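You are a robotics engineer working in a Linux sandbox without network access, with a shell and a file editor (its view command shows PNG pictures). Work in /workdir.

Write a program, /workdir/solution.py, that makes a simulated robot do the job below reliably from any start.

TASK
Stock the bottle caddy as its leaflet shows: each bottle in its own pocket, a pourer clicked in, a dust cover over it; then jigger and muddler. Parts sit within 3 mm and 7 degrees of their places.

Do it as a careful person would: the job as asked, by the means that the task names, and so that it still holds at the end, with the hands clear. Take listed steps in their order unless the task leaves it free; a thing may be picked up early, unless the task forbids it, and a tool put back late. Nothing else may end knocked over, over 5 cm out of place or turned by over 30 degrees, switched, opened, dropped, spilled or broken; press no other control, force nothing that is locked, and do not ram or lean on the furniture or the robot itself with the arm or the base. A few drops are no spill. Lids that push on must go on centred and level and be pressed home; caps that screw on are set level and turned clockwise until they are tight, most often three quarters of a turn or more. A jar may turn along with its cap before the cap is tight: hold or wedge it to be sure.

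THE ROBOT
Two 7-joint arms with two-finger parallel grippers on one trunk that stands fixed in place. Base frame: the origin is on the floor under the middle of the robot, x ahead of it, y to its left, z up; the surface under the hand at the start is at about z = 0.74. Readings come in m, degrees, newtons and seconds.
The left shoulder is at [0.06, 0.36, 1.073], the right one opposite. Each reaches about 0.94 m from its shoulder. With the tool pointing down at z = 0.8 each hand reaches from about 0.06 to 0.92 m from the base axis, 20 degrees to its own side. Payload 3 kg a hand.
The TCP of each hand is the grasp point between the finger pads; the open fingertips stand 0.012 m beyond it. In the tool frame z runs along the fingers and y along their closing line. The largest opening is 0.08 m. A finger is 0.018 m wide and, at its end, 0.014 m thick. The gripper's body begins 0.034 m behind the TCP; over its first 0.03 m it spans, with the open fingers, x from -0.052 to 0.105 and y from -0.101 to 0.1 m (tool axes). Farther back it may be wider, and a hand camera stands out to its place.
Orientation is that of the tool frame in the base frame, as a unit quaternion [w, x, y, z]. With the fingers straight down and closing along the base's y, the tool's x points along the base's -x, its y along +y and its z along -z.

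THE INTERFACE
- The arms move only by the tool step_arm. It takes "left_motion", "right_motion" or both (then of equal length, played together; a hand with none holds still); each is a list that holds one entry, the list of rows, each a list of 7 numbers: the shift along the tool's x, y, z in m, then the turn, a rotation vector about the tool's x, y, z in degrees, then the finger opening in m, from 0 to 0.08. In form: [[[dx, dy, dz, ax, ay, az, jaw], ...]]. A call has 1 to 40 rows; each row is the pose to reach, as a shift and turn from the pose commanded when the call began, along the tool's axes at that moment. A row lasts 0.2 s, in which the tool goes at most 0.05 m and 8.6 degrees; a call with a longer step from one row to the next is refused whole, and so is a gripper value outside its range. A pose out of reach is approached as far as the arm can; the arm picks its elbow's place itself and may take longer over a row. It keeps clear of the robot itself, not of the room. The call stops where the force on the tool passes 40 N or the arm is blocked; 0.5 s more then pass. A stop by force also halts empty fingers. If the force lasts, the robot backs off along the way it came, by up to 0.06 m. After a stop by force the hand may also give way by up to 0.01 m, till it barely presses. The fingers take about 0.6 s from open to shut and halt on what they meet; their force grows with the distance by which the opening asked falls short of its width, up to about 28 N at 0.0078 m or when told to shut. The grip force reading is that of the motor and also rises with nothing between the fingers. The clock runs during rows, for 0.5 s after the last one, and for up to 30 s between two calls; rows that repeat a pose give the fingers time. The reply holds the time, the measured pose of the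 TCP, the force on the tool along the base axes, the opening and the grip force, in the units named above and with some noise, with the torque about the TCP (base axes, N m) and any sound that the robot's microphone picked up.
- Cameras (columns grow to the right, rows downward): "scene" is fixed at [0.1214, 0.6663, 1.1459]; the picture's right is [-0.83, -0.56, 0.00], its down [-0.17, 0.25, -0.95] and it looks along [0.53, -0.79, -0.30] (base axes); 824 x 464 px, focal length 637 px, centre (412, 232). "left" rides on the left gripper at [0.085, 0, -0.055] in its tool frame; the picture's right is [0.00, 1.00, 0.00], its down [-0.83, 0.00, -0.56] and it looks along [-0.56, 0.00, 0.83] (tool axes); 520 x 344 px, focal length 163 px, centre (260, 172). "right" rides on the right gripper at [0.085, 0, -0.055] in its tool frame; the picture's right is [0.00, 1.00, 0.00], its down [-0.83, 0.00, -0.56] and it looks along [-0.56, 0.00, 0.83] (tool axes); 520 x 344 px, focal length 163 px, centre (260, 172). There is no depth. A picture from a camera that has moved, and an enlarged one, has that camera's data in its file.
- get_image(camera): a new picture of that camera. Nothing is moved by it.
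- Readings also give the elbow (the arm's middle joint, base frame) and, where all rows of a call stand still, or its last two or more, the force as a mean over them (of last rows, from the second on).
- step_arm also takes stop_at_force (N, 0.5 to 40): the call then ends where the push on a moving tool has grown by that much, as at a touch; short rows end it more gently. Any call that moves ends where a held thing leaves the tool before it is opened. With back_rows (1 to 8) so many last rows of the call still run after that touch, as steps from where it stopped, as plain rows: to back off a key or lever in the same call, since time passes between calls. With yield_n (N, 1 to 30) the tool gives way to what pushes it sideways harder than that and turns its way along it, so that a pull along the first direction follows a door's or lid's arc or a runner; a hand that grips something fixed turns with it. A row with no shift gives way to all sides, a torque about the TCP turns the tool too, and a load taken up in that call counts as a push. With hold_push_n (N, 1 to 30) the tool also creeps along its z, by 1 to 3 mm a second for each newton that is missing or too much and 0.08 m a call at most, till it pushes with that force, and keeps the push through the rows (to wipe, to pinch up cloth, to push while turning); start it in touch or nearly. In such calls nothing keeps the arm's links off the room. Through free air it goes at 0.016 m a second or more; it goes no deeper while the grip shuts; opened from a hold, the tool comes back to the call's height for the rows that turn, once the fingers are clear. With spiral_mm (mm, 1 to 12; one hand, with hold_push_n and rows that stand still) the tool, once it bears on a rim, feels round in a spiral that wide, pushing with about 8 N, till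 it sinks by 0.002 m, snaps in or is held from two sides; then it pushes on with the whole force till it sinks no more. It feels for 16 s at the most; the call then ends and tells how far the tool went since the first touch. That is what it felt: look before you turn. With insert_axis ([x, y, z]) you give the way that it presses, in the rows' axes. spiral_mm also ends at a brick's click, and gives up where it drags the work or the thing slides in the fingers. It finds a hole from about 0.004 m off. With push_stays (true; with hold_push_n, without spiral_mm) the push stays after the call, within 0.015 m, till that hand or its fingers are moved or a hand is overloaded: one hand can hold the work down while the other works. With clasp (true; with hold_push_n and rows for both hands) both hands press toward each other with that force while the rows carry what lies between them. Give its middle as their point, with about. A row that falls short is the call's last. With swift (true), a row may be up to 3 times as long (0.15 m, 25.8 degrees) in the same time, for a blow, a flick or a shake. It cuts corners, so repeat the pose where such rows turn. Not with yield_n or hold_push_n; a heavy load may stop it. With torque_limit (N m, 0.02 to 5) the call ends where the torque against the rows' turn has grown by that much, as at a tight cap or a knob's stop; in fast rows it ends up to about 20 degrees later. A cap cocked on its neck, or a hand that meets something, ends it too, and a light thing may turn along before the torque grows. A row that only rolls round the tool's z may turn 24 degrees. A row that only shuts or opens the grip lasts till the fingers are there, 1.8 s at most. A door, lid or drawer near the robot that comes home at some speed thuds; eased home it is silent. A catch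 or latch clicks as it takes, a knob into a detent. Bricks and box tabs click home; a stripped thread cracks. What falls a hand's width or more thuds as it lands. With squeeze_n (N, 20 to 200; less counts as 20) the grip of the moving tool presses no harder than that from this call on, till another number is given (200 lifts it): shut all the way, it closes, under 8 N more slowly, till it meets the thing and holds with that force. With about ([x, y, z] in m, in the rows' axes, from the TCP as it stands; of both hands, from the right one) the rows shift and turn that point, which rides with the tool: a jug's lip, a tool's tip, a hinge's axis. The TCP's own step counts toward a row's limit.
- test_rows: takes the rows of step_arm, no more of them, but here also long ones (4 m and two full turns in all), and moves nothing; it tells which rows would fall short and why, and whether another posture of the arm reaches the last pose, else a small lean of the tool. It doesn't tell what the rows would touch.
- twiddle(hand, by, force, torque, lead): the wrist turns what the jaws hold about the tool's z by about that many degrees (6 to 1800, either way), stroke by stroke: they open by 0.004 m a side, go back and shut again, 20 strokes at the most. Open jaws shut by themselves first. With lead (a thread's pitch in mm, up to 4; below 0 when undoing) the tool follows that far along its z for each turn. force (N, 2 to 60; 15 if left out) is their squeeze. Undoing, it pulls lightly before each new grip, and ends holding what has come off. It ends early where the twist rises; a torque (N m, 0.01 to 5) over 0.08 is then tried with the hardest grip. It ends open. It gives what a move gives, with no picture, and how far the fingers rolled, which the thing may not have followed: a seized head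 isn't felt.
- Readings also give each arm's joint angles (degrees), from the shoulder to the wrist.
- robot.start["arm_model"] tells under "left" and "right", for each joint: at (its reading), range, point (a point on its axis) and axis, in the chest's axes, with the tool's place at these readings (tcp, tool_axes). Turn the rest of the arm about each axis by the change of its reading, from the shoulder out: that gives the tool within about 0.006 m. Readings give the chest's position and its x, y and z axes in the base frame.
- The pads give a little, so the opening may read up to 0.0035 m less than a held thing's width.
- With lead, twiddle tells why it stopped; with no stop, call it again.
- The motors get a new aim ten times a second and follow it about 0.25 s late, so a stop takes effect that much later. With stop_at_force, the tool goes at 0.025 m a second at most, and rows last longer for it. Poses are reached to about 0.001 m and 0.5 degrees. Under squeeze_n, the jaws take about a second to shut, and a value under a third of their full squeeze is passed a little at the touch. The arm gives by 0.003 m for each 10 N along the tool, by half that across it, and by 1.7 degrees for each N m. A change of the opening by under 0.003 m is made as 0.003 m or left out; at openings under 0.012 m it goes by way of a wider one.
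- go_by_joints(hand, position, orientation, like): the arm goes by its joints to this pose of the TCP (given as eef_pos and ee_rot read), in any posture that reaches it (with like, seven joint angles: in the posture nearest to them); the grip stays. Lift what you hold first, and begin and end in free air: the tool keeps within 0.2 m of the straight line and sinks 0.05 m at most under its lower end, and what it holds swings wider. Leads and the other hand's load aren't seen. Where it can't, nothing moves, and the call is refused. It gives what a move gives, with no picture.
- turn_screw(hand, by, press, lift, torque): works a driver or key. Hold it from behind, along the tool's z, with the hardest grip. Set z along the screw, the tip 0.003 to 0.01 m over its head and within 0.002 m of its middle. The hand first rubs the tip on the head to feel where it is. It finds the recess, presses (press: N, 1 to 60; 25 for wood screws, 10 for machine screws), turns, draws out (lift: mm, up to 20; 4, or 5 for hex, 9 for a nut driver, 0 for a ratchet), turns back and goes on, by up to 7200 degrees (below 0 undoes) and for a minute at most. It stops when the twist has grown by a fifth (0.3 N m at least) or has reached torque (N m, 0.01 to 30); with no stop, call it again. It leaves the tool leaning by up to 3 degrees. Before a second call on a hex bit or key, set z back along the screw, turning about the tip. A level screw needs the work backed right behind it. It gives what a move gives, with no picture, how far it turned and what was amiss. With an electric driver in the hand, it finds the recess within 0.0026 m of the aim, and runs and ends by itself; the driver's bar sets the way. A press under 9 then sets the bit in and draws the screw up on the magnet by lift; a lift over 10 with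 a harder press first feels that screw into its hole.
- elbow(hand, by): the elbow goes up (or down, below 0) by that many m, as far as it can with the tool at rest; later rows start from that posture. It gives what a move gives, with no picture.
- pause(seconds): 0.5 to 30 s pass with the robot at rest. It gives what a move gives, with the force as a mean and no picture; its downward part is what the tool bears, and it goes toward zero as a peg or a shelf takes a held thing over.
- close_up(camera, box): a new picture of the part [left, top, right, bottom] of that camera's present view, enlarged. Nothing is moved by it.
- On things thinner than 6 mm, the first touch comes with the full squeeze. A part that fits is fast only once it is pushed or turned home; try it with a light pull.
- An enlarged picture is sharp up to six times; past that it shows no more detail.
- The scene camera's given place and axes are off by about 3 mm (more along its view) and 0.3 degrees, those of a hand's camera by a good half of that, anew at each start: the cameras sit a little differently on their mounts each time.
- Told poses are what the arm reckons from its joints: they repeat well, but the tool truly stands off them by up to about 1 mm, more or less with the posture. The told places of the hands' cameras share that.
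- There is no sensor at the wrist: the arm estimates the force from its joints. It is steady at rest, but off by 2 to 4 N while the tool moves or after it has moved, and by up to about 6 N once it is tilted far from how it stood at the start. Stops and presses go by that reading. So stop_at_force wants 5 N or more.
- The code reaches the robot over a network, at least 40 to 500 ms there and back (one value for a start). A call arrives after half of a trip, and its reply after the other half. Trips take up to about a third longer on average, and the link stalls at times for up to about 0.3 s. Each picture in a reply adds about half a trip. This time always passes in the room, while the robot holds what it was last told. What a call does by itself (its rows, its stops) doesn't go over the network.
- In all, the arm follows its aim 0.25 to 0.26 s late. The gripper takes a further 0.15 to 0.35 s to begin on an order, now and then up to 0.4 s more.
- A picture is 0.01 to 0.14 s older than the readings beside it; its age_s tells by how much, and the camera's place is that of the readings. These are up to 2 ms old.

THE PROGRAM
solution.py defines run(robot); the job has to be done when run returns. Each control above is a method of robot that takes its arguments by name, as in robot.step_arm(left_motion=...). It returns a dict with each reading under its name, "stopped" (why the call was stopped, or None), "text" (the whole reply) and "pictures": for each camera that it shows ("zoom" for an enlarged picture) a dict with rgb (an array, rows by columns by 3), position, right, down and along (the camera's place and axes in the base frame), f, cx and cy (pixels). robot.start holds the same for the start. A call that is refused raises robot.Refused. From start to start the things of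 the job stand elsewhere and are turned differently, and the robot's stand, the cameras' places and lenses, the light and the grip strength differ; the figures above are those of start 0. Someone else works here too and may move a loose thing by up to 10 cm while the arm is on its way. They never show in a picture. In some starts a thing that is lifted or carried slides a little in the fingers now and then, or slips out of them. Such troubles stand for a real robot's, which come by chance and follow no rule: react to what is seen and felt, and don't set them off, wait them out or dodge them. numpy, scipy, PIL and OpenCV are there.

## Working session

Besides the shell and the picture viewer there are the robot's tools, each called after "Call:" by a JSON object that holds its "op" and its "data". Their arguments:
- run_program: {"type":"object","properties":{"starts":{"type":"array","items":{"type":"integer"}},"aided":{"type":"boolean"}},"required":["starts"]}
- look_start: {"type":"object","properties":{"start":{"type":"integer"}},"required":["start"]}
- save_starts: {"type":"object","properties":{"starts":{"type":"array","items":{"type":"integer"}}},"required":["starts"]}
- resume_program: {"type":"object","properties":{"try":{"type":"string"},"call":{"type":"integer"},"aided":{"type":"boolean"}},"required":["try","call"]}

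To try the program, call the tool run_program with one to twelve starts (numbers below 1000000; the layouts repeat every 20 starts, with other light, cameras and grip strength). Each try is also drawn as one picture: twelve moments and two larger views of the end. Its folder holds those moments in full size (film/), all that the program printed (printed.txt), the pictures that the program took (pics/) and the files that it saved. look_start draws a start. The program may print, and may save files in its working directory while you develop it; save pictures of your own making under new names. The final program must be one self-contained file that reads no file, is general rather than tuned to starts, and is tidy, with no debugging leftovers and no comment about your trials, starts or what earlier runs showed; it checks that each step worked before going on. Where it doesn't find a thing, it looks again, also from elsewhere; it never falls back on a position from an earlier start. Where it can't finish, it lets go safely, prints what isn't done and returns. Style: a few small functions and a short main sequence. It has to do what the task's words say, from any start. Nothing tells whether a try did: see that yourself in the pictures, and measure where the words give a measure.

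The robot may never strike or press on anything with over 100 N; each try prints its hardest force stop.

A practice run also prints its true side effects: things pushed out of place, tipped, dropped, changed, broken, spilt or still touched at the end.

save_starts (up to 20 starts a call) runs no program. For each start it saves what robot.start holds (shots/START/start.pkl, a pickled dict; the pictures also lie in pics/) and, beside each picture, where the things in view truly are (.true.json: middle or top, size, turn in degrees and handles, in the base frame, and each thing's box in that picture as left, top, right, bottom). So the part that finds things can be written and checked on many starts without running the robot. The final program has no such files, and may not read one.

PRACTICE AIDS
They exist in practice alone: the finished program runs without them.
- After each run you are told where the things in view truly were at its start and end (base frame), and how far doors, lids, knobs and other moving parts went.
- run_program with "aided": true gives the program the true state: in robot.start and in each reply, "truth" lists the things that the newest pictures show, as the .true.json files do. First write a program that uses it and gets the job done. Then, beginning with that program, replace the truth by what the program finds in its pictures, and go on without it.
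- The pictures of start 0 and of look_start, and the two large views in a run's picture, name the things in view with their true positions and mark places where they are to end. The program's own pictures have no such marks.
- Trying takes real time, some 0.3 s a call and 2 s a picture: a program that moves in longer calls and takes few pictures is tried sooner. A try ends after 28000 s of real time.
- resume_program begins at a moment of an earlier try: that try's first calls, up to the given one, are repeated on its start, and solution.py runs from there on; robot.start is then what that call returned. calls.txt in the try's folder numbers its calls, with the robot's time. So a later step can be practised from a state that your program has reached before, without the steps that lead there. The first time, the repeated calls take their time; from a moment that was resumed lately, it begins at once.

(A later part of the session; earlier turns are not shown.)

```bash
cd /workdir && ls && wc -l src/*.py && cat build.sh && cat src/i_handle.py
```

```text
build.sh
colstat.py
data.py
dev.py
devlog.py
devrun.py
dig.sh
ed.py
epi.py
errs.py
grips.py
hook1.py
hook2.py
hook3.py
lib0.py
loads.py
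mock.py
o1.txt
o2.txt
pic.py
pics
pourers.pkl
probe.py
probe2.py
probe3.py
probe4.py
probe5.py
refit.py
runs
sheet.py
shots
solution.py
src
start0
sum.py
t1.py
t10.py
t11.py
t12.py
t13.py
t14.py
t15.py
t16.py
t17.py
t18.py
t19.py
t2.py
t20.py
t21.py
t22.py
t23.py
t24.py
t25.py
t26.py
t27.py
t28.py
t29.py
t3.py
t30.py
t31.py
t32.py
t33.py
t34.py
t35.py
t36.py
t37.py
t38.py
t39.py
t4.py
t40.py
t41.py
t42.py
t43.py
t44.py
t45.py
t46.py
t47.py
t48.py
t49.py
t5.py
t50.py
t51.py
t52.py
t53.py
t54.py
t55.py
t56.py
t57.py
t58.py
t59.py
t6.py
t60.py
t61.py
t7.py
t8.py
t9.py
tl.py
topmap.py
v
   93 src/a_base.py
  206 src/b_shapes.py
  249 src/c_sight.py
  164 src/e_arm.py
  161 src/f_space.py
  254 src/g_survey.py
  187 src/h_plan.py
  153 src/i_handle.py
   75 src/j_pourer.py
  109 src/z_main.py
 1651 total
#!/bin/sh
# build.sh files... : modules + dev log + those files;  build.sh : the real program (note() lines stripped)
cd /workdir
if [ -n "$1" ]; then cat src/[a-z]_*.py devlog.py "$@" > solution.py
else cat src/[a-z]_*.py | python3 -c "
import re,sys
s=sys.stdin.read()
s=s.replace('def note(*words):\n    \"\"\"DEV\"\"\"\n\n\n','')
print(re.sub(r'(?m)^ +note\(.*\n','',s),end='')" > solution.py; fi
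python3 -c "compile(open('solution.py').read(),'s','exec')"

# ---------------------------------------------------------------- taking a thing and putting it down

HOVER, STEP = 0.045, 0.06
ENTRIES = {**dict.fromkeys(BOTTLES, 0.032), "pourer": 0.011, "cover": 0.052, "jigger": 0.008, "muddler": 0.034}
SLIPS = [  # how a load may move in the fingers (mm across and along its axis, degrees), and how readily that is believed
    ([0], [0], [0], 1), ([0], range(-36, 3), [0], 0.9), (range(-8, 9), range(-24, 3), [0], 0.82),
    (range(-8, 9, 2), range(-24, 3, 2), range(-30, 31, 3), 0.7),
]


def spot(arm, thing, step):
    """Looks at a thing before and after a step up or down, corrects its pose and tells whether it is still there."""
    points = surroundings(thing.cloud(), 0.015)
    first = arm.look(points)
    arm.lower(above(arm.aim, step))
    last = arm.look(points)
    return locate(thing, [first, last]) and likeness(thing.shape, thing.pose, [last]) > ALIKE * 0.75


def see_load(arm):
    """Measures how the load sits between the fingers, where it may have slid or swivelled."""
    shape, cloud = arm.load.shape, apply(arm.pose @ arm.hold, arm.load.shape.cloud())
    views, axis, fits = [arm.look(surroundings(np.r_[cloud, cloud - 0.025 * Z]))], arm.hold[:3, 2], []
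    sight = inv(arm.hold) @ turn(Y, angle(arm.lens.told[:3, 3], X) - 90)  # pictures tell least along its z
    for across, along, swivels, trust in SLIPS:
        slides = grid(across, along, 0).reshape(-1, 1, 3) @ [np.cross(Y, axis), axis, Y] / 1000
        poses = likeliest(shape, arm.pose @ shift(slides) @ turn(Y, swivels) @ arm.hold, views)
        value, pose = best_fit(shape, poses, views, freedom(sight, (1.5, 0.7, 0.4), (0, np.ptp(swivels) / 30, 0)))
        fits.append((value * trust, pose))
    value, pose = max(fits, key=lambda match: match[0])
    note("load", arm, value, pose)
    if value < ALIKE * 0.75:
        raise Trouble(f"the {arm.load.kind} is not to be seen in the fingers")
    arm.hold = inv(arm.pose) @ pose
    if angle(pose[:3, 2], Z) > 12:
        raise Trouble(f"the {arm.load.kind} hangs askew")


def see_caddy(bench, arm):
    """Corrects the pose of the caddy and its stock as this arm sees it."""
    caddy = bench.one("caddy")
    view = arm.look(np.concatenate([thing.cloud() for thing in bench.things if thing.stocked or thing is caddy]))
    value, pose = best_fit(caddy.shape, [caddy.pose], [view], freedom(np.eye(4), (1.5, 1.5, 0), (0, 0, 0.5)))
    note("recaddy", caddy, value, pose)
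    if value > ALIKE * 0.75:
        bench.move(caddy, pose)
    elif arm.sees(caddy.pose[:3, 3], arm.pose):
        raise Lost("the caddy is not where it was")


def close_on(arm, pose, grip, gently):
    """Lowers the open fingers from above a pose, shuts them and tells whether they hold; if not, they leave again."""
    arm.move(above(pose, arm.aim[2, 3] - pose[2, 3]), speed=0.05)
    if arm.lower(pose) < grip.leeway:
        arm.move(jaw=0, rest=2, squeeze_n=20 if gently else 200)
        note("closed", arm.width, grip.width)
        if EMPTY < arm.width < grip.width + 0.005:
            return True
    let_go(arm, grip)
    return False


def let_go(arm, grip):
    """Stops pressing, opens the fingers and lifts them clear."""
    arm.move(arm.pose, jaw=grip.jaw, rest=2)
    arm.load = None
    arm.move(above(arm.aim, HOVER), speed=0.05)


def take(bench, way):
    """Takes a thing as planned, and tells whether it was there."""
    arm, thing = way.arm, way.thing
    bench.tried.append(thing.pose @ way.grasp)
    arm.move(jaw=way.grip.jaw)
    travel(bench, arm, above(thing.pose @ way.grasp, HOVER + STEP), way.joints)
    if not spot(arm, thing, -STEP):
        return False
    if not close_on(arm, thing.pose @ way.grasp, way.grip, thing.kind in ("cover", "jigger")):
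        raise Lost(f"the fingers did not get hold of the {thing.kind}")
    arm.load, arm.hold, arm.way = thing, inv(way.grasp), way
    if not arm.move(above(arm.aim, HOVER), speed=0.05, rest=2) or arm.width < EMPTY:
        raise Lost(f"the {thing.kind} did not come along")
    return True


def placing(bench, arm, goal):
    """The tool's pose and the joint angles with which the load comes to a goal, if it can."""
    grasps = np.array([inv(arm.hold), arm.way.grasp])
    costs, grasps, joints, _ = best_placings(arm, bench.space(arm, arm.load), goal, grasps, arm.way.grip.jaw)
    return next(((goal @ grasps[k], joints[k]) for k in np.flatnonzero(np.isfinite(costs))), None)


def carry(bench, arm, goal, height):
    """Brings the load to some height above a goal, and gives the tool's pose at the goal."""
    stop = placing(bench, arm, goal)
    if stop is None:
        raise Trouble(f"no way to put down the {arm.load.kind}")
    travel(bench, arm, above(stop[0], height), stop[1])
    return stop[0]


def put_in(bench, arm, place):
    """Lowers the load into its seat, whose pose a function tells, and lets go; tells whether it went in."""
    entry = ENTRIES[arm.load.kind]
    carry(bench, arm, place(), entry + 0.04)
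    for aside in 0.002 * np.array([0 * X, 0 * X, -X, X, -Y, Y]):
        see_load(arm)
        see_caddy(bench, arm)
        pose = shift(aside) @ nearest_spin(place(), arm.pose @ arm.hold) @ inv(arm.hold)
        arm.move(above(pose, max(arm.aim[2, 3] - pose[2, 3], entry + 0.008)), speed=0.05)
        gap = arm.lower(above(pose, -0.001))
        if gap < 0.0055:
            bench.things.remove(arm.load)
            let_go(arm, arm.way.grip)
            return True
        arm.move(above(arm.aim, entry + 0.015), speed=0.05)
        if gap > 0.045:  # a cover's shut end has met the spout
            break
    return False


def set_down(bench, arm, goal):
    """Lowers the load to the table till it touches, lets go, and sees where it comes to rest."""
    thing = arm.load
    arm.lower(above(carry(bench, arm, goal, HOVER), -0.001))
    thing.haunts.append(thing.pose[:3, 3])
    thing.pose, thing.shape = goal, SHAPES[thing.kind]
    let_go(arm, arm.way.grip)
    arm.wait(0.5 if thing.stands() else 4)
    if not spot(arm, thing, STEP):
        seek(bench, thing)


def put_back(bench, arm):
    """Puts the load back where it was taken from, or else at a free place."""
    goals = itertools.chain([arm.load.pose], *(stops for stops, _, _ in stopovers(bench, arm.load, None)))
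    set_down(bench, arm, next((goal for goal in goals if placing(bench, arm, goal)), arm.load.pose))


def take_as_reversed(bench, arm):
    """Puts the load back, now knowing that its ends are the other way round."""
    flip = end_over_end(arm.load.kind)
    arm.hold, arm.load.pose, arm.way = arm.hold @ flip, arm.load.pose @ flip, arm.way._replace(grasp=flip @ arm.way.grasp)
    put_back(bench, arm)


def empty_hands(bench):
    for arm in bench.arms:
        arm.wait(1)
        if arm.load and arm.width > EMPTY:
            put_back(bench, arm)
        arm.load = None
```

```bash
cd /workdir && cat src/j_pourer.py src/z_main.py
```

```text
# ---------------------------------------------------------------- turning a pourer and clicking it in

SEATED = 0.138  # how high a pourer's foot is in its bottle
PINCHES = [  # grips on the spout, and how they may be turned against its bend
    (Grip(51, 8, (0, 15, 30), play=22), turn(Z, [0, 180])),
    (Grip(50, 8, (45, 60), 3, play=22, lift=5), SPINS),
]


def see_spout(bench, spout, bottle):
    """Measures a pourer that stands in a bottle; gives the turn that its spout lacks, or None if there is none."""
    seat = shift(bottle.pose[:3, 3] + SEATED * Z)
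    views = two_views(bench, [surroundings(spout.cloud())], spout.cloud()[:, 2].max() + 0.04)
    value, pose = best_fit(spout.shape, seat @ SPINS, views, freedom(np.eye(4), (1, 1, 2), (0, 0, 15)))
    if value > ALIKE:
        singles = [fit(spout.shape.top(0.034), pose, [view], freedom(np.eye(4), [0.5] * 3, (0, 0, 15)), 0.0007) for view in views]
        spout.pose, bottle.pose = nearest_spin(pose, np.mean(singles, 0)), shift(*pose[:2, 3], bottle.pose[2, 3])
        note("spout", spout, value, spout.pose)
        bend = (inv(bench.one("caddy").pose) @ spout.pose)[:2, 0]
        return np.degrees(np.arctan2(-bend[0], -bend[1]))


def plan_pinch(bench, spout, wanted):
    """The pinch with which most of a wanted turn can be made: cost, arm, grip, tool pose, joint angles, turn."""
    frame, options = spout.pose, []
    for arm, (grip, spins) in itertools.product(bench.arms, PINCHES):
        space, grasps = bench.space(arm, spout), (spins[:, None] @ grip.poses).reshape(-1, 4, 4)
        costs, joints = rate(arm, space, frame @ grasps, grip.jaw, rise=0.06)
        costs, postures, free = costs + np.tile(grip.costs, len(spins)), joints, np.isfinite(costs)
        for made in np.linspace(0, np.clip(wanted, -170, 170), 2 + int(abs(wanted) / 12))[1:]:
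            postures, reached = arm.solve(frame @ turn(Z, made) @ grasps, postures)
            free &= reached & (space.intrusions(np.concatenate([
                arm.links(postures), apply(frame @ turn(Z, made) @ grasps, hand(grip.jaw))], 1))[:, 0] == 0)
            totals = costs + arm.strain(postures) + abs(wanted - made) / 12
            options += [(totals[k], arm, grip, frame @ grasps[k], joints[k], made) for k in np.flatnonzero(free)]
    if not options:
        raise Trouble("no way to take hold of the spout")
    return min(options, key=lambda option: option[0])


def work_spout(bench, spout, wanted, press):
    """Pinches the spout and turns it by up to the wanted angle, or presses it home. Tells whether it clicked."""
    _, arm, grip, pose, joints, made = plan_pinch(bench, spout, wanted)
    note("pinch", arm.side, angle(pose[:3, 2], -Z), wanted, made)
    arm.move(jaw=grip.jaw)
    travel(bench, arm, above(pose, HOVER), joints)
    if not close_on(arm, pose, grip, True):
        return False
    axis = shift(spout.pose[:3, 3])
    arm.move(axis @ turn(Z, made) @ inv(axis) @ pose)
    clicked = False
    if press:
        arm.move(above(arm.aim, -0.027), speed=0.01, stop_at_force=32)
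        clicked = "snap" in arm.reply["text"]
        note("press", arm, pose)
    let_go(arm, grip)
    return clicked


def click_in(bench, bottle):
    """Turns the spout of the pourer in a bottle to the caddy's right end and presses it home; tells whether there was one."""
    spout, clicked = Thing("spout", shift(bottle.pose[:3, 3] + SEATED * Z)), False
    bench.things = [thing for thing in bench.things if length(thing.pose[:3, 3] - spout.pose[:3, 3]) > 0.01] + [spout]
    for _ in range(9):
        wanted = see_spout(bench, spout, bottle)
        if wanted is None:
            bench.things.remove(spout)
            return False
        if clicked and abs(wanted) < 3.2:
            spout.stocked = True
            return True
        clicked |= work_spout(bench, spout, wanted, not clicked and abs(wanted) < 4)
    raise Trouble("the pourer does not click in")


# ---------------------------------------------------------------- the job

def place_of(bench, kind, seat):
    """The pose at which a thing is let go in its seat."""
    if kind == seat:
        return bench.one("caddy").pose @ shift(np.divide(SEATS[seat], 1000))
    return above(shift(bench.one(seat).pose[:3, 3]), 0.149 if kind == "pourer" else 0.16)


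def bring(bench, kind, seat):
    """Brings a thing of a kind to its seat, first moving whatever is in the way, and gives the arm that did it."""
    for _ in range(12):
        goal = place_of(bench, kind, seat)
        way = next_move(bench, kind, goal)
        note("plan", way, way.goal is goal)
        if not take(bench, way):
            seek(bench, way.thing)
        elif way.goal is not goal:
            set_down(bench, way.arm, way.goal)
        elif put_in(bench, way.arm, lambda: place_of(bench, kind, seat)):
            return way.arm
        elif kind in ("cover", "jigger"):  # after a fall these may be the wrong way up
            take_as_reversed(bench, way.arm)
        else:
            raise Trouble(f"the {kind} does not go into its place")
    raise Trouble(f"the way to the {kind} does not come free")


def sits(thing, views):
    """Whether the pictures show a thing within a few mm of its pose, which they then correct."""
    value, pose = best_fit(thing.shape, [thing.pose], views, freedom(np.eye(4), (2, 2, 1), (0.5, 0.5, 0)))
    note("spot", thing, value, pose)
    if value < ALIKE or length(thing.cloud() - apply(pose, thing.shape.cloud())).max() > 0.004:
        return False
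    thing.pose = shift(*pose[:2, 3], thing.pose[2, 3])
    return True


def confirm(bench, arm, kind, seat):
    """Checks by eye that a thing is in its seat (a pourer once it is clicked in), and counts it as stocked."""
    if kind == "pourer":
        return click_in(bench, bench.one(seat))
    thing, caddy = Thing(kind, place_of(bench, kind, seat), stocked=True), bench.one("caddy")
    points = surroundings(thing.cloud())
    bench.things.append(thing)
    try:
        seen = arm and sits(thing, [arm.look(points)]) or sits(thing, two_views(bench, [points], points[:, 2].max() + 0.06))
    finally:
        bench.things.remove(thing)
    if seen:
        bench.things.append(thing)
        caddy.shape = caddy.shape.holding(thing.shape, (inv(caddy.pose) @ thing.pose)[:3, 3])
    return seen


def stock(bench, kind, seat):
    """One step of the job. A thing that is missing from the table may be in its seat already."""
    if missing(bench, kind) and confirm(bench, None, kind, seat):
        return
    if not confirm(bench, bring(bench, kind, seat), kind, seat):
        raise Lost(f"the {kind} is not in its place")


def list_steps(bench):
    """The steps in the leaflet's order, as what goes where; of the bottles the nearest goes first."""
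    comb(bench, STOCK)
    return [*((kind, kind) for kind in sorted(BOTTLES, key=lambda kind: bench.one(kind).pose[0, 3])),
            *itertools.product(("pourer", "cover"), BOTTLES), ("jigger", "jigger"), ("muddler", "muddler")]


def withdraw(bench):
    """Frees the hands and brings them clear."""
    for _ in range(3):
        with contextlib.suppress(Trouble, bench.robot.Refused):
            empty_hands(bench)
            for arm in bench.arms:
                park(bench, arm)
            return
    print("Not done: bringing the hands clear.")


def persist(bench, action, *details):
    """Carries out an action; after any trouble it frees the hands, looks at everything anew and tries again."""
    patience = 12
    while True:
        try:
            if bench.in_doubt:
                empty_hands(bench)
                survey(bench)
            return action(bench, *details)
        except (Trouble, bench.robot.Refused) as trouble:
            note("trouble", trouble)
            bench.in_doubt, patience = True, patience - (4 if isinstance(trouble, Missing) else 1)
            if patience <= 0:
                raise


def run(robot):
    bench, steps = Bench(robot), []
    try:
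        steps = persist(bench, list_steps)
        while steps:
            persist(bench, stock, *steps[0])
            steps.pop(0)
    except (Trouble, robot.Refused) as trouble:
        rest = ", ".join(kind if kind == seat else f"{kind} for the {seat}" for kind, seat in steps)
        print(f"Stopped: {trouble}. Not done: {rest or 'the whole job'}.")
    withdraw(bench)
```

```bash
cd /workdir && cat src/a_base.py src/e_arm.py src/f_space.py
```

```text
"""Stocks the bottle caddy: bottles, pourers, dust covers, then jigger and muddler.

Lengths are in m (shape tables in mm), angles in degrees, poses are 4 x 4 matrices in the base frame.
A thing's pose has its origin in the middle of its foot and its z along its axis.
"""
import collections
import contextlib
import copy
import itertools

import cv2
import numpy as np
from numpy.linalg import inv
from scipy.spatial.transform import Rotation

TABLE = 0.74
X, Y, Z = np.eye(3)


class Trouble(Exception):
    """A step did not go as planned."""


class Lost(Trouble):
    """A thing is not where it was thought to be."""


class Missing(Lost):
    """A thing is not to be seen anywhere on the table."""


def note(*words):
    """DEV"""


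def shift(x, y=None, z=None):
    """A move by a vector or by three numbers; an array of vectors gives an array of poses."""
    vectors = np.asarray(x if y is None else (x, y, z))
    poses = np.tile(np.eye(4), (*vectors.shape[:-1], 1, 1))
    poses[..., :3, 3] = vectors
    return poses


def turn(axis, degrees):
    """Rotation about an axis through the origin; an array of angles gives an array of poses."""
    vectors = np.multiply.outer(np.radians(degrees), axis)
    poses = np.tile(np.eye(4), (*vectors.shape[:-1], 1, 1))
    poses[..., :3, :3] = Rotation.from_rotvec(vectors.reshape(-1, 3)).as_matrix().reshape(*vectors.shape, 3)
    return poses


def apply(pose, points):
    return np.asarray(points) @ np.swapaxes(pose[..., :3, :3], -1, -2) + pose[..., None, :3, 3]


def dot(a, b):
    return np.einsum("...i,...i->...", a, b)


def length(vector):
    return np.sqrt(dot(vector, vector))


def unit(vector):
    return vector / (length(vector)[..., None] + 1e-12)


def angle(a, b):
    return np.degrees(np.arccos(np.clip(dot(unit(a), unit(b)), -1, 1)))


def nearest_spin(pose, other):
    """A pose turned about its z so that it differs least from another."""
    local = inv(pose) @ other
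    return pose @ turn(Z, np.degrees(np.arctan2(local[1, 0] - local[0, 1], local[0, 0] + local[1, 1])))


def above(pose, height):
    return shift(height * Z) @ pose


def grid(xs, ys, z=TABLE):
    return np.stack(np.broadcast_arrays(np.asarray(xs)[:, None], np.asarray(ys), z), -1)


def surroundings(points, margin=0.01):
    return (points[:, None] + margin * np.array([X, Y, -X, -Y])).reshape(-1, 3)


SPIN_ANGLES = np.r_[0:180:15, -180:0:15]
SPINS = turn(Z, SPIN_ANGLES)



# ---------------------------------------------------------------- the arms

DOWN = turn(Y, 180)
EMPTY = 0.004  # fingers that shut to less than this hold nothing


def box(low, high):
    """Points on the faces of a box (corners in mm)."""
    points = np.stack(np.meshgrid(*[np.linspace(a, b, int((b - a) / 10) + 2) for a, b in zip(low, high)]), -1).reshape(-1, 3)
    return points[((points == low) | (points == high)).any(1)] / 1000


PALM = np.r_[box((-20, -92, -47), (20, 92, -34)), box((-20, -101, -125), (20, 101, -45)), box((-34, -60, -125), (34, 60, -60)),
             box((34, -6, -91), (72, 6, -58)), box((70, -15, -70), (100, 15, -40)), box((-52, -15, -81), (-20, 15, -45))]
FOREARM = np.array([(-0.28, 0), (-0.21, 0), (-0.15, 0.055), (0, 0.075), (0, 0)])  # along the axes of joints 5 and 6
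FINGER = np.r_[box((-9, 0, -12), (9, 14, 12)), box((-10, 0, -34), (10, 22, -16))]


def hand(jaw):
    """Points on the hand, in the tool's frame."""
    return np.r_[PALM, FINGER + jaw / 2 * Y, -(FINGER + jaw / 2 * Y) * (1, 1, -1)]


class Arm:
    """One arm with its gripper and camera."""

    def __init__(self, robot, side):
        self.robot, self.side, self.camera = robot, side, Camera()
        self.read(robot.start)
        self.aim, self.jaw = self.pose, min(self.width, 0.08)
        self.load = self.hold = self.way = None  # the thing in the fingers, its pose in the tool's frame, how it was taken
        model, chest = robot.start["arm_model"][side], shift(robot.start["chest position"])
        chest[:3, :3] = np.transpose(robot.start["chest axes"])
        self.pivots, self.axes = apply(chest, model["point"]), unit(model["axis"] @ chest[:3, :3].T)
        self.home, self.home_pose = np.array(model["at"]), self.pose
        self.low, self.high = np.transpose(model["range"]) + [[10, 10, 10, 28, 10, 10, 8], [-10] * 6 + [-8]]
        self.lens = View(robot.start["pictures"][side], self.camera)
        self.lens.told = inv(self.pose) @ self.lens.told
        self.set_berth(0.5 if side == "left" else -0.36)

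    def set_berth(self, y):
        """Chooses where the arm waits while the other one works."""
        self.berth = shift(0.3, y, 1.15) @ DOWN
        self.rest = self.solve(self.berth[None])[0][0]
        self.berth_solids = [self.links(self.rest[None])[0], surroundings(apply(self.berth, hand(0.08)), 0.05)]

    def read(self, reply, still=False):
        self.reply, self.still, self.joints = reply, still, np.array(reply[self.side + "_joint angles"])
        self.width, self.force = reply[self.side + "_gripper_width"], np.array(reply[self.side + "_force"])
        self.pose = shift(reply[self.side + "_eef_pos"])
        self.pose[:3, :3] = Rotation.from_quat(np.roll(reply[self.side + "_ee_rot"], -1)).as_matrix()

    def forward(self, joints):
        """Tool poses, and a point and the direction of each joint's axis, for rows of joint angles."""
        motion, pivots, axes = np.tile(np.eye(4), (len(joints), 1, 1)), [], []
        for pivot, axis, change in zip(self.pivots, self.axes, (joints - self.home).T):
            pivots.append(motion[:, :3, :3] @ pivot + motion[:, :3, 3])
            axes.append(motion[:, :3, :3] @ axis)
            motion = motion @ shift(pivot) @ turn(axis, change) @ shift(-pivot)
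        return motion @ self.home_pose, np.stack(pivots, 1), np.stack(axes, 1)

    def links(self, joints):
        """Points on the elbow, forearm and wrist, for rows of joint angles."""
        tool, pivots, axes = self.forward(joints)
        elbow = pivots[:, 3:4] + [[0.06], [-0.06], [0]] * axes[:, 3:4]
        forearm = pivots[:, 4:5] + (FOREARM * (self.axes[0, 2], 1)) @ axes[:, 4:6]  # the left arm's axes are mirrored
        chain = np.concatenate([elbow, forearm, apply(tool, np.outer((-0.25, -0.15), Z))], 1)
        shares = np.linspace(0, 1, 4)[:, None, None, None]
        spine = np.concatenate(chain[:, :-1] * shares + chain[:, 1:] * (1 - shares), 1)
        ball = 0.06 * unit(np.array(list(itertools.product((-1, 0, 1), (-1, 0, 1), (-1, 0)))))
        return (spine[:, :, None] + ball).reshape(len(joints), spine.shape[1] * len(ball), 3)

    def body(self, joints):
        """Points on the forearm, the hand and its load (which may slide down a little), for rows of joint angles."""
        tool, load = self.forward(joints)[0], apply(self.hold, self.load.shape.cloud()) if self.load else np.zeros((0, 3))
        return np.concatenate([self.links(joints), apply(tool, hand(self.width)), apply(tool, load) - 0.015 * Z], 1)

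    def solve(self, poses, seed=None):
        """Joint angles for each pose, with the elbow up or near the seed, and whether they reach it."""
        joints = np.zeros((len(poses), 7)) + ([0, 20, 0, 100, 0, 60, -45] if seed is None else seed)
        if seed is None:
            outward = poses[:, :3, 3] - self.pivots[0]
            joints[:, 0] = np.degrees(np.arctan2(outward[:, 1], outward[:, 0])) * self.axes[0, 2]
        for count in range(30):
            tool, pivots, axes = self.forward(joints)
            error = np.c_[poses[:, :3, 3] - tool[:, :3, 3], 0.2 * Rotation.from_matrix(
                poses[:, :3, :3] @ np.swapaxes(tool[:, :3, :3], 1, 2)).as_rotvec()]
            effect = np.concatenate([np.cross(axes, tool[:, None, :3, 3] - pivots), 0.2 * axes], 2)
            tidy = -np.radians(joints) * [0, 0, 0.4, 0, 0.1, 0, 0] * (seed is None and count < 24)
            wanted = error - np.einsum("nji,nj->ni", effect, tidy)
            step = tidy + (effect @ np.linalg.solve(np.swapaxes(effect, 1, 2) @ effect + 1e-4 * np.eye(6), wanted[..., None]))[..., 0]
            joints += np.degrees(step / np.maximum(1, abs(step).max(1, keepdims=True) / 0.5))
            joints[:, :6] = np.clip(joints[:, :6], self.low[:6], self.high[:6])
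            if seed is None:
                joints[:, 6] = (joints[:, 6] + 225) % 360 - 225
            elif abs(step).max() < 1e-4:
                break
        return joints, (length(error) < 5e-4) & (joints[:, 6] > self.low[6]) & (joints[:, 6] < self.high[6])

    def strain(self, joints):
        """Grows from 0 as joints come near their limits."""
        return (np.clip(1 - np.minimum(joints - self.low, self.high - joints) / 25, 0, 1) ** 2).sum(-1)

    def aims_at(self, pose):
        return np.allclose(self.aim, pose, atol=1e-4)

    def swing(self, pose, joints):
        """Goes to a pose by the joints, in short stages, and tells whether nothing stopped it."""
        stages = np.linspace(self.joints, joints, 2 + int(abs(joints - self.joints).max() / 60))[1:]
        for stage, like in zip([*self.forward(stages)[0][:-1], pose], stages):
            quaternion = np.roll(Rotation.from_matrix(stage[:3, :3]).as_quat(), 1)
            note("swing", self, like)
            self.read(self.robot.go_by_joints(hand=self.side, position=stage[:3, 3].tolist(),
                                              orientation=quaternion.tolist(), like=like.tolist()))
            self.aim = self.pose if self.reply["stopped"] else stage
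            if self.reply["stopped"]:
                return False
        return True

    def move(self, pose=None, jaw=None, speed=0.1, rest=0, **options):
        """Goes straight to a pose and tells whether nothing stopped it."""
        pose, self.jaw = self.aim if pose is None else pose, self.jaw if jaw is None else jaw
        step = inv(self.aim) @ pose
        step = np.r_[step[:3, 3], Rotation.from_matrix(step[:3, :3]).as_rotvec(degrees=True)]
        count = int(np.clip(np.ceil(max(length(step[:3]) / speed / 0.2, length(step[3:]) / 7)), 1, 40 - rest))
        rows = [[*(step * min(k / count, 1)).tolist(), self.jaw] for k in range(1, count + rest + 1)]
        self.read(self.robot.step_arm(**{self.side + "_motion": [rows]}, **options))
        self.aim = self.pose if self.reply["stopped"] else pose
        return not self.reply["stopped"]

    def lower(self, pose):
        """Goes gently down to a pose, or till it touches, and tells how far above the pose it came to rest."""
        for _ in range(3):
            there = self.move(pose, speed=0.025, rest=2, stop_at_force=10)
            if there or length(self.force) > 5 or "left the tool" in self.reply["stopped"]:
                break
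        note("lower", self, pose)
        return self.pose[2, 3] - pose[2, 3]

    def wait(self, seconds):
        self.read(self.robot.pause(seconds=seconds), still=True)

    def look(self, points=None):
        """A picture of the camera's whole view, or enlarged round some points."""
        if not self.still:
            self.wait(0.5)
        self.aim = self.pose
        if points is None:
            picture = self.robot.get_image(camera=self.side)["pictures"][self.side]
        else:
            size = np.array(self.lens.size)
            pixels = np.clip(self.lens.project(apply(inv(self.pose), points))[0], 0, size)
            half = size / 2 * np.clip(np.max((np.ptp(pixels, axis=0) + 8) / size), 1 / 6, 1)
            middle = np.clip((pixels.min(0) + pixels.max(0)) / 2, half, size - half)
            corners = [round(value) for value in (*(middle - half), *(middle + half))]
            picture = self.robot.close_up(camera=self.side, box=corners)["pictures"]["zoom"]
        return View({**picture, "position": (self.pose @ self.lens.told)[:3, 3]}, self.camera)

    def sees(self, point, pose):
        """Whether, with the tool at a pose, a point lies in the part of the picture that the fingers leave free."""
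        pixel, inside = self.lens.project(apply(inv(pose), [point])[0])
        return inside and pixel[1] < 0.6 * self.lens.size[1]


# ---------------------------------------------------------------- free space and travel

class Thing:
    def __init__(self, kind, pose, stocked=False):
        self.kind, self.shape, self.pose, self.stocked = kind, SHAPES[kind], pose, stocked
        self.haunts = []  # the places that it was moved away from

    def stands(self):
        return self.pose[2, 2] > 0.7

    def cloud(self):
        return apply(self.pose, self.shape.cloud())

    def middle(self):
        return apply(self.pose, [self.shape.cloud()[:, 2].max() / 2 * Z])[0]

    def solids(self):
        return [apply(self.pose, solid) for solid in self.shape.solids]


class Space:
    """Maps of the height up to which some solids fill the room, grown by several margins."""
    CELL, CORNER, SIZE, MARGINS = 0.002, np.array([-0.2, -0.9]), np.array([750, 900]), (0.002, 0.006, 0.012, 0.02)

    def __init__(self, solids):
        heights = np.zeros(self.SIZE[::-1], np.float32)
        for solid in sorted(solids, key=lambda solid: solid[:, 2].max()):
            cv2.fillConvexPoly(heights, cv2.convexHull(self.cells(solid)), solid[:, 2].max())
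        discs = [cv2.getStructuringElement(cv2.MORPH_ELLIPSE, (2 * round(margin / self.CELL) + 1,) * 2) for margin in self.MARGINS]
        self.levels = np.dstack([np.maximum(cv2.dilate(heights, disc) + margin - self.MARGINS[0], TABLE)
                                 for disc, margin in zip(discs, self.MARGINS)])

    def cells(self, points):
        return np.round((points[..., :2] - self.CORNER) / self.CELL).astype(np.int32)

    def heights(self, points):
        cells = np.clip(self.cells(points), 0, self.SIZE - 1)
        return self.levels[cells[..., 1], cells[..., 0]]

    def intrusions(self, points):
        """How many of each set of points lie within each margin of something."""
        return (self.heights(points) > points[..., 2:]).sum(-2)


def crowding(close):
    return np.sqrt(close).mean(-1) / 2


def rate(arm, space, poses, jaw, rise=0.15, margin=0):
    """The cost of each tool pose, infinite where the arm can't come straight down to it, and its joint angles."""
    costs, joints, free = np.full(len(poses), np.inf), np.zeros((len(poses), 7)), np.arange(len(poses))
    for points in (hand(jaw)[::23], hand(jaw)):
        close = space.intrusions(apply(poses[free], points))
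        free, close = free[close[:, margin] == 0], close[close[:, margin] == 0]
    if len(free):
        low, reached = arm.solve(poses[free])
        high, raised = arm.solve(shift(rise * Z) @ poses[free], low)
        close = close + np.maximum(*(space.intrusions(arm.links(posture)) for posture in (low, high)))
        cost = crowding(close) + arm.strain(low) + arm.strain(high)
        costs[free], joints[free] = np.where(reached & raised & (close[:, margin] == 0), cost, np.inf), low
    return costs, joints


def off_the_walls(bench, pose):
    """A pose moved out of the room's corner until the hand is free to turn."""
    spine, (back, right) = apply(pose, np.outer((0, -0.12), Z)), bench.corner
    return shift(min(0, back - 0.14 - spine[:, 0].max()), max(0, right + 0.14 - spine[:, 1].min()), 0) @ pose


def climbs(bench, arm, pose, joints, heights):
    """For each height the stops straight above a pose and off the walls, with their joint angles.

    They go as high as the arm gets without swinging its elbow toward the wall."""
    top, elbows = (pose, joints), []
    for height in heights:
        wanted = above(pose, max(0, height - pose[2, 3]))
        poses = np.array([wanted, off_the_walls(bench, wanted)])
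        postures, reached = arm.solve(poses, top[1])
        elbows.append(arm.forward(postures)[1][0, 3, 1])
        reached &= min(elbows) > min(bench.corner[1] + 0.14, elbows[0] - 0.003)
        top = (poses[0], postures[0]) if reached[0] else top
        yield top, (poses[1], postures[1]) if reached.all() else top


def between(arm, first, last, count):
    """Some stops on the straight line between two stops, as far as the arm reaches them."""
    if not count:
        return []
    joints = np.linspace(first[1], last[1], count + 2)[1:-1]
    poses = arm.forward(joints)[0]
    poses[:, :3, 3] = np.linspace(first[0][:3, 3], last[0][:3, 3], count + 2)[1:-1]
    joints, reached = arm.solve(poses, joints)
    return list(zip(poses[reached], joints[reached]))


def routes(bench, arm, pose, joints):
    """Ways to a pose, the lowest first, each with a surcharge: up and off the walls, across by the joints, and in again."""
    heights = np.arange(min(arm.aim[2, 3], pose[2, 3], 1.2), 1.25, 0.03)
    ups, downs = (list(climbs(bench, arm, *end, heights)) for end in ((arm.aim, arm.joints), (pose, joints)))
    for count, (up, down) in itertools.product((0, 1, 3), zip(ups, downs)):
        yield 0, [*up, *between(arm, up[1], down[1], count), *down[::-1]]
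    for up, down in zip(ups, downs):
        yield 0, [*up, (arm.berth, arm.rest), *down[::-1]]
    for shares in bench.random.uniform(-0.2, 1.2, (150, 7)):  # some joints go ahead of the others
        via = np.clip(up[1][1] + shares * (down[1][1] - up[1][1]), arm.low, arm.high)
        yield 20, [*up, (arm.forward(via[None])[0][0], via), *down[::-1]]


def risk(arm, space, floor, front, postures):
    """How closely a route skims things and walls, or how far it swings under a floor or takes the load past a front line.

    It is infinite if the route meets anything."""
    legs = [np.linspace(a, b, 3 + int(abs(b - a).max() / 1.5)) for a, b in zip(postures, postures[1:])]
    body, swing = arm.body(np.concatenate(legs)), slice(len(legs[0]), -len(legs[-1]))
    heights = space.heights(body)
    close, tall = heights > body[..., 2:], heights > 1.1
    if close[..., 0].sum(1).max() > close[0, :, 0].sum():
        return np.inf
    return (4 * crowding((close & ~tall).sum(1).max(0)) + crowding((close & tall).sum(1)[swing].max(0))
            + 30 * max(0, floor - body[swing, :, 2].min()) + 12 * max(0, front - arm.forward(np.concatenate(legs))[0][:, 0, 3].min()))


def travel(bench, arm, pose, joints):
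    """Brings the tool to a pose in free air: clear of all that is known, higher than what may be moved, a load over the table."""
    if pose is not arm.berth:
        park(bench, bench.other(arm))
    space, least = bench.space(arm, arm.load), np.inf
    floor = 0.02 + max((thing.cloud()[:, 2].max() for thing in bench.loose() if thing is not arm.load), default=TABLE)
    front = min(bench.one("table").pose[0, 3] + 0.1, arm.aim[0, 3], pose[0, 3]) if arm.load else -1
    for surcharge, route in routes(bench, arm, pose, joints):
        if least <= surcharge + 0.3:
            break
        value = surcharge + risk(arm, space, floor, front, [posture for _, posture in route])
        if value < least - 0.3:
            least, best = value, route
    if least == np.inf:
        raise Trouble(f"no free way for the {arm.side} arm")
    if not follow(arm, best) or not (arm.aims_at(pose) or arm.lower(pose) < 0.006):
        raise Trouble(f"the {arm.side} arm was stopped on its way: {arm.reply['stopped']}")


def follow(arm, route):
    """Takes a route's first two and last legs straight and the others by the joints; tells whether nothing stopped it."""
    return all(arm.swing(stop, joints) if 2 <= k < len(route) - 1 else arm.aims_at(stop) or arm.move(stop)
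               for k, (stop, joints) in enumerate(route))


def go(bench, arm, poses):
    """Goes to the first of these poses that the arm can take, and tells whether there was one."""
    costs, joints = rate(arm, bench.space(arm, arm.load), poses, 0.08, rise=0, margin=-1)
    if np.isfinite(costs).any():
        first = np.argmax(np.isfinite(costs))
        travel(bench, arm, poses[first], joints[first])
    return np.isfinite(costs).any()


def park(bench, arm):
    if not arm.aims_at(arm.berth):
        travel(bench, arm, arm.berth, arm.rest)
```

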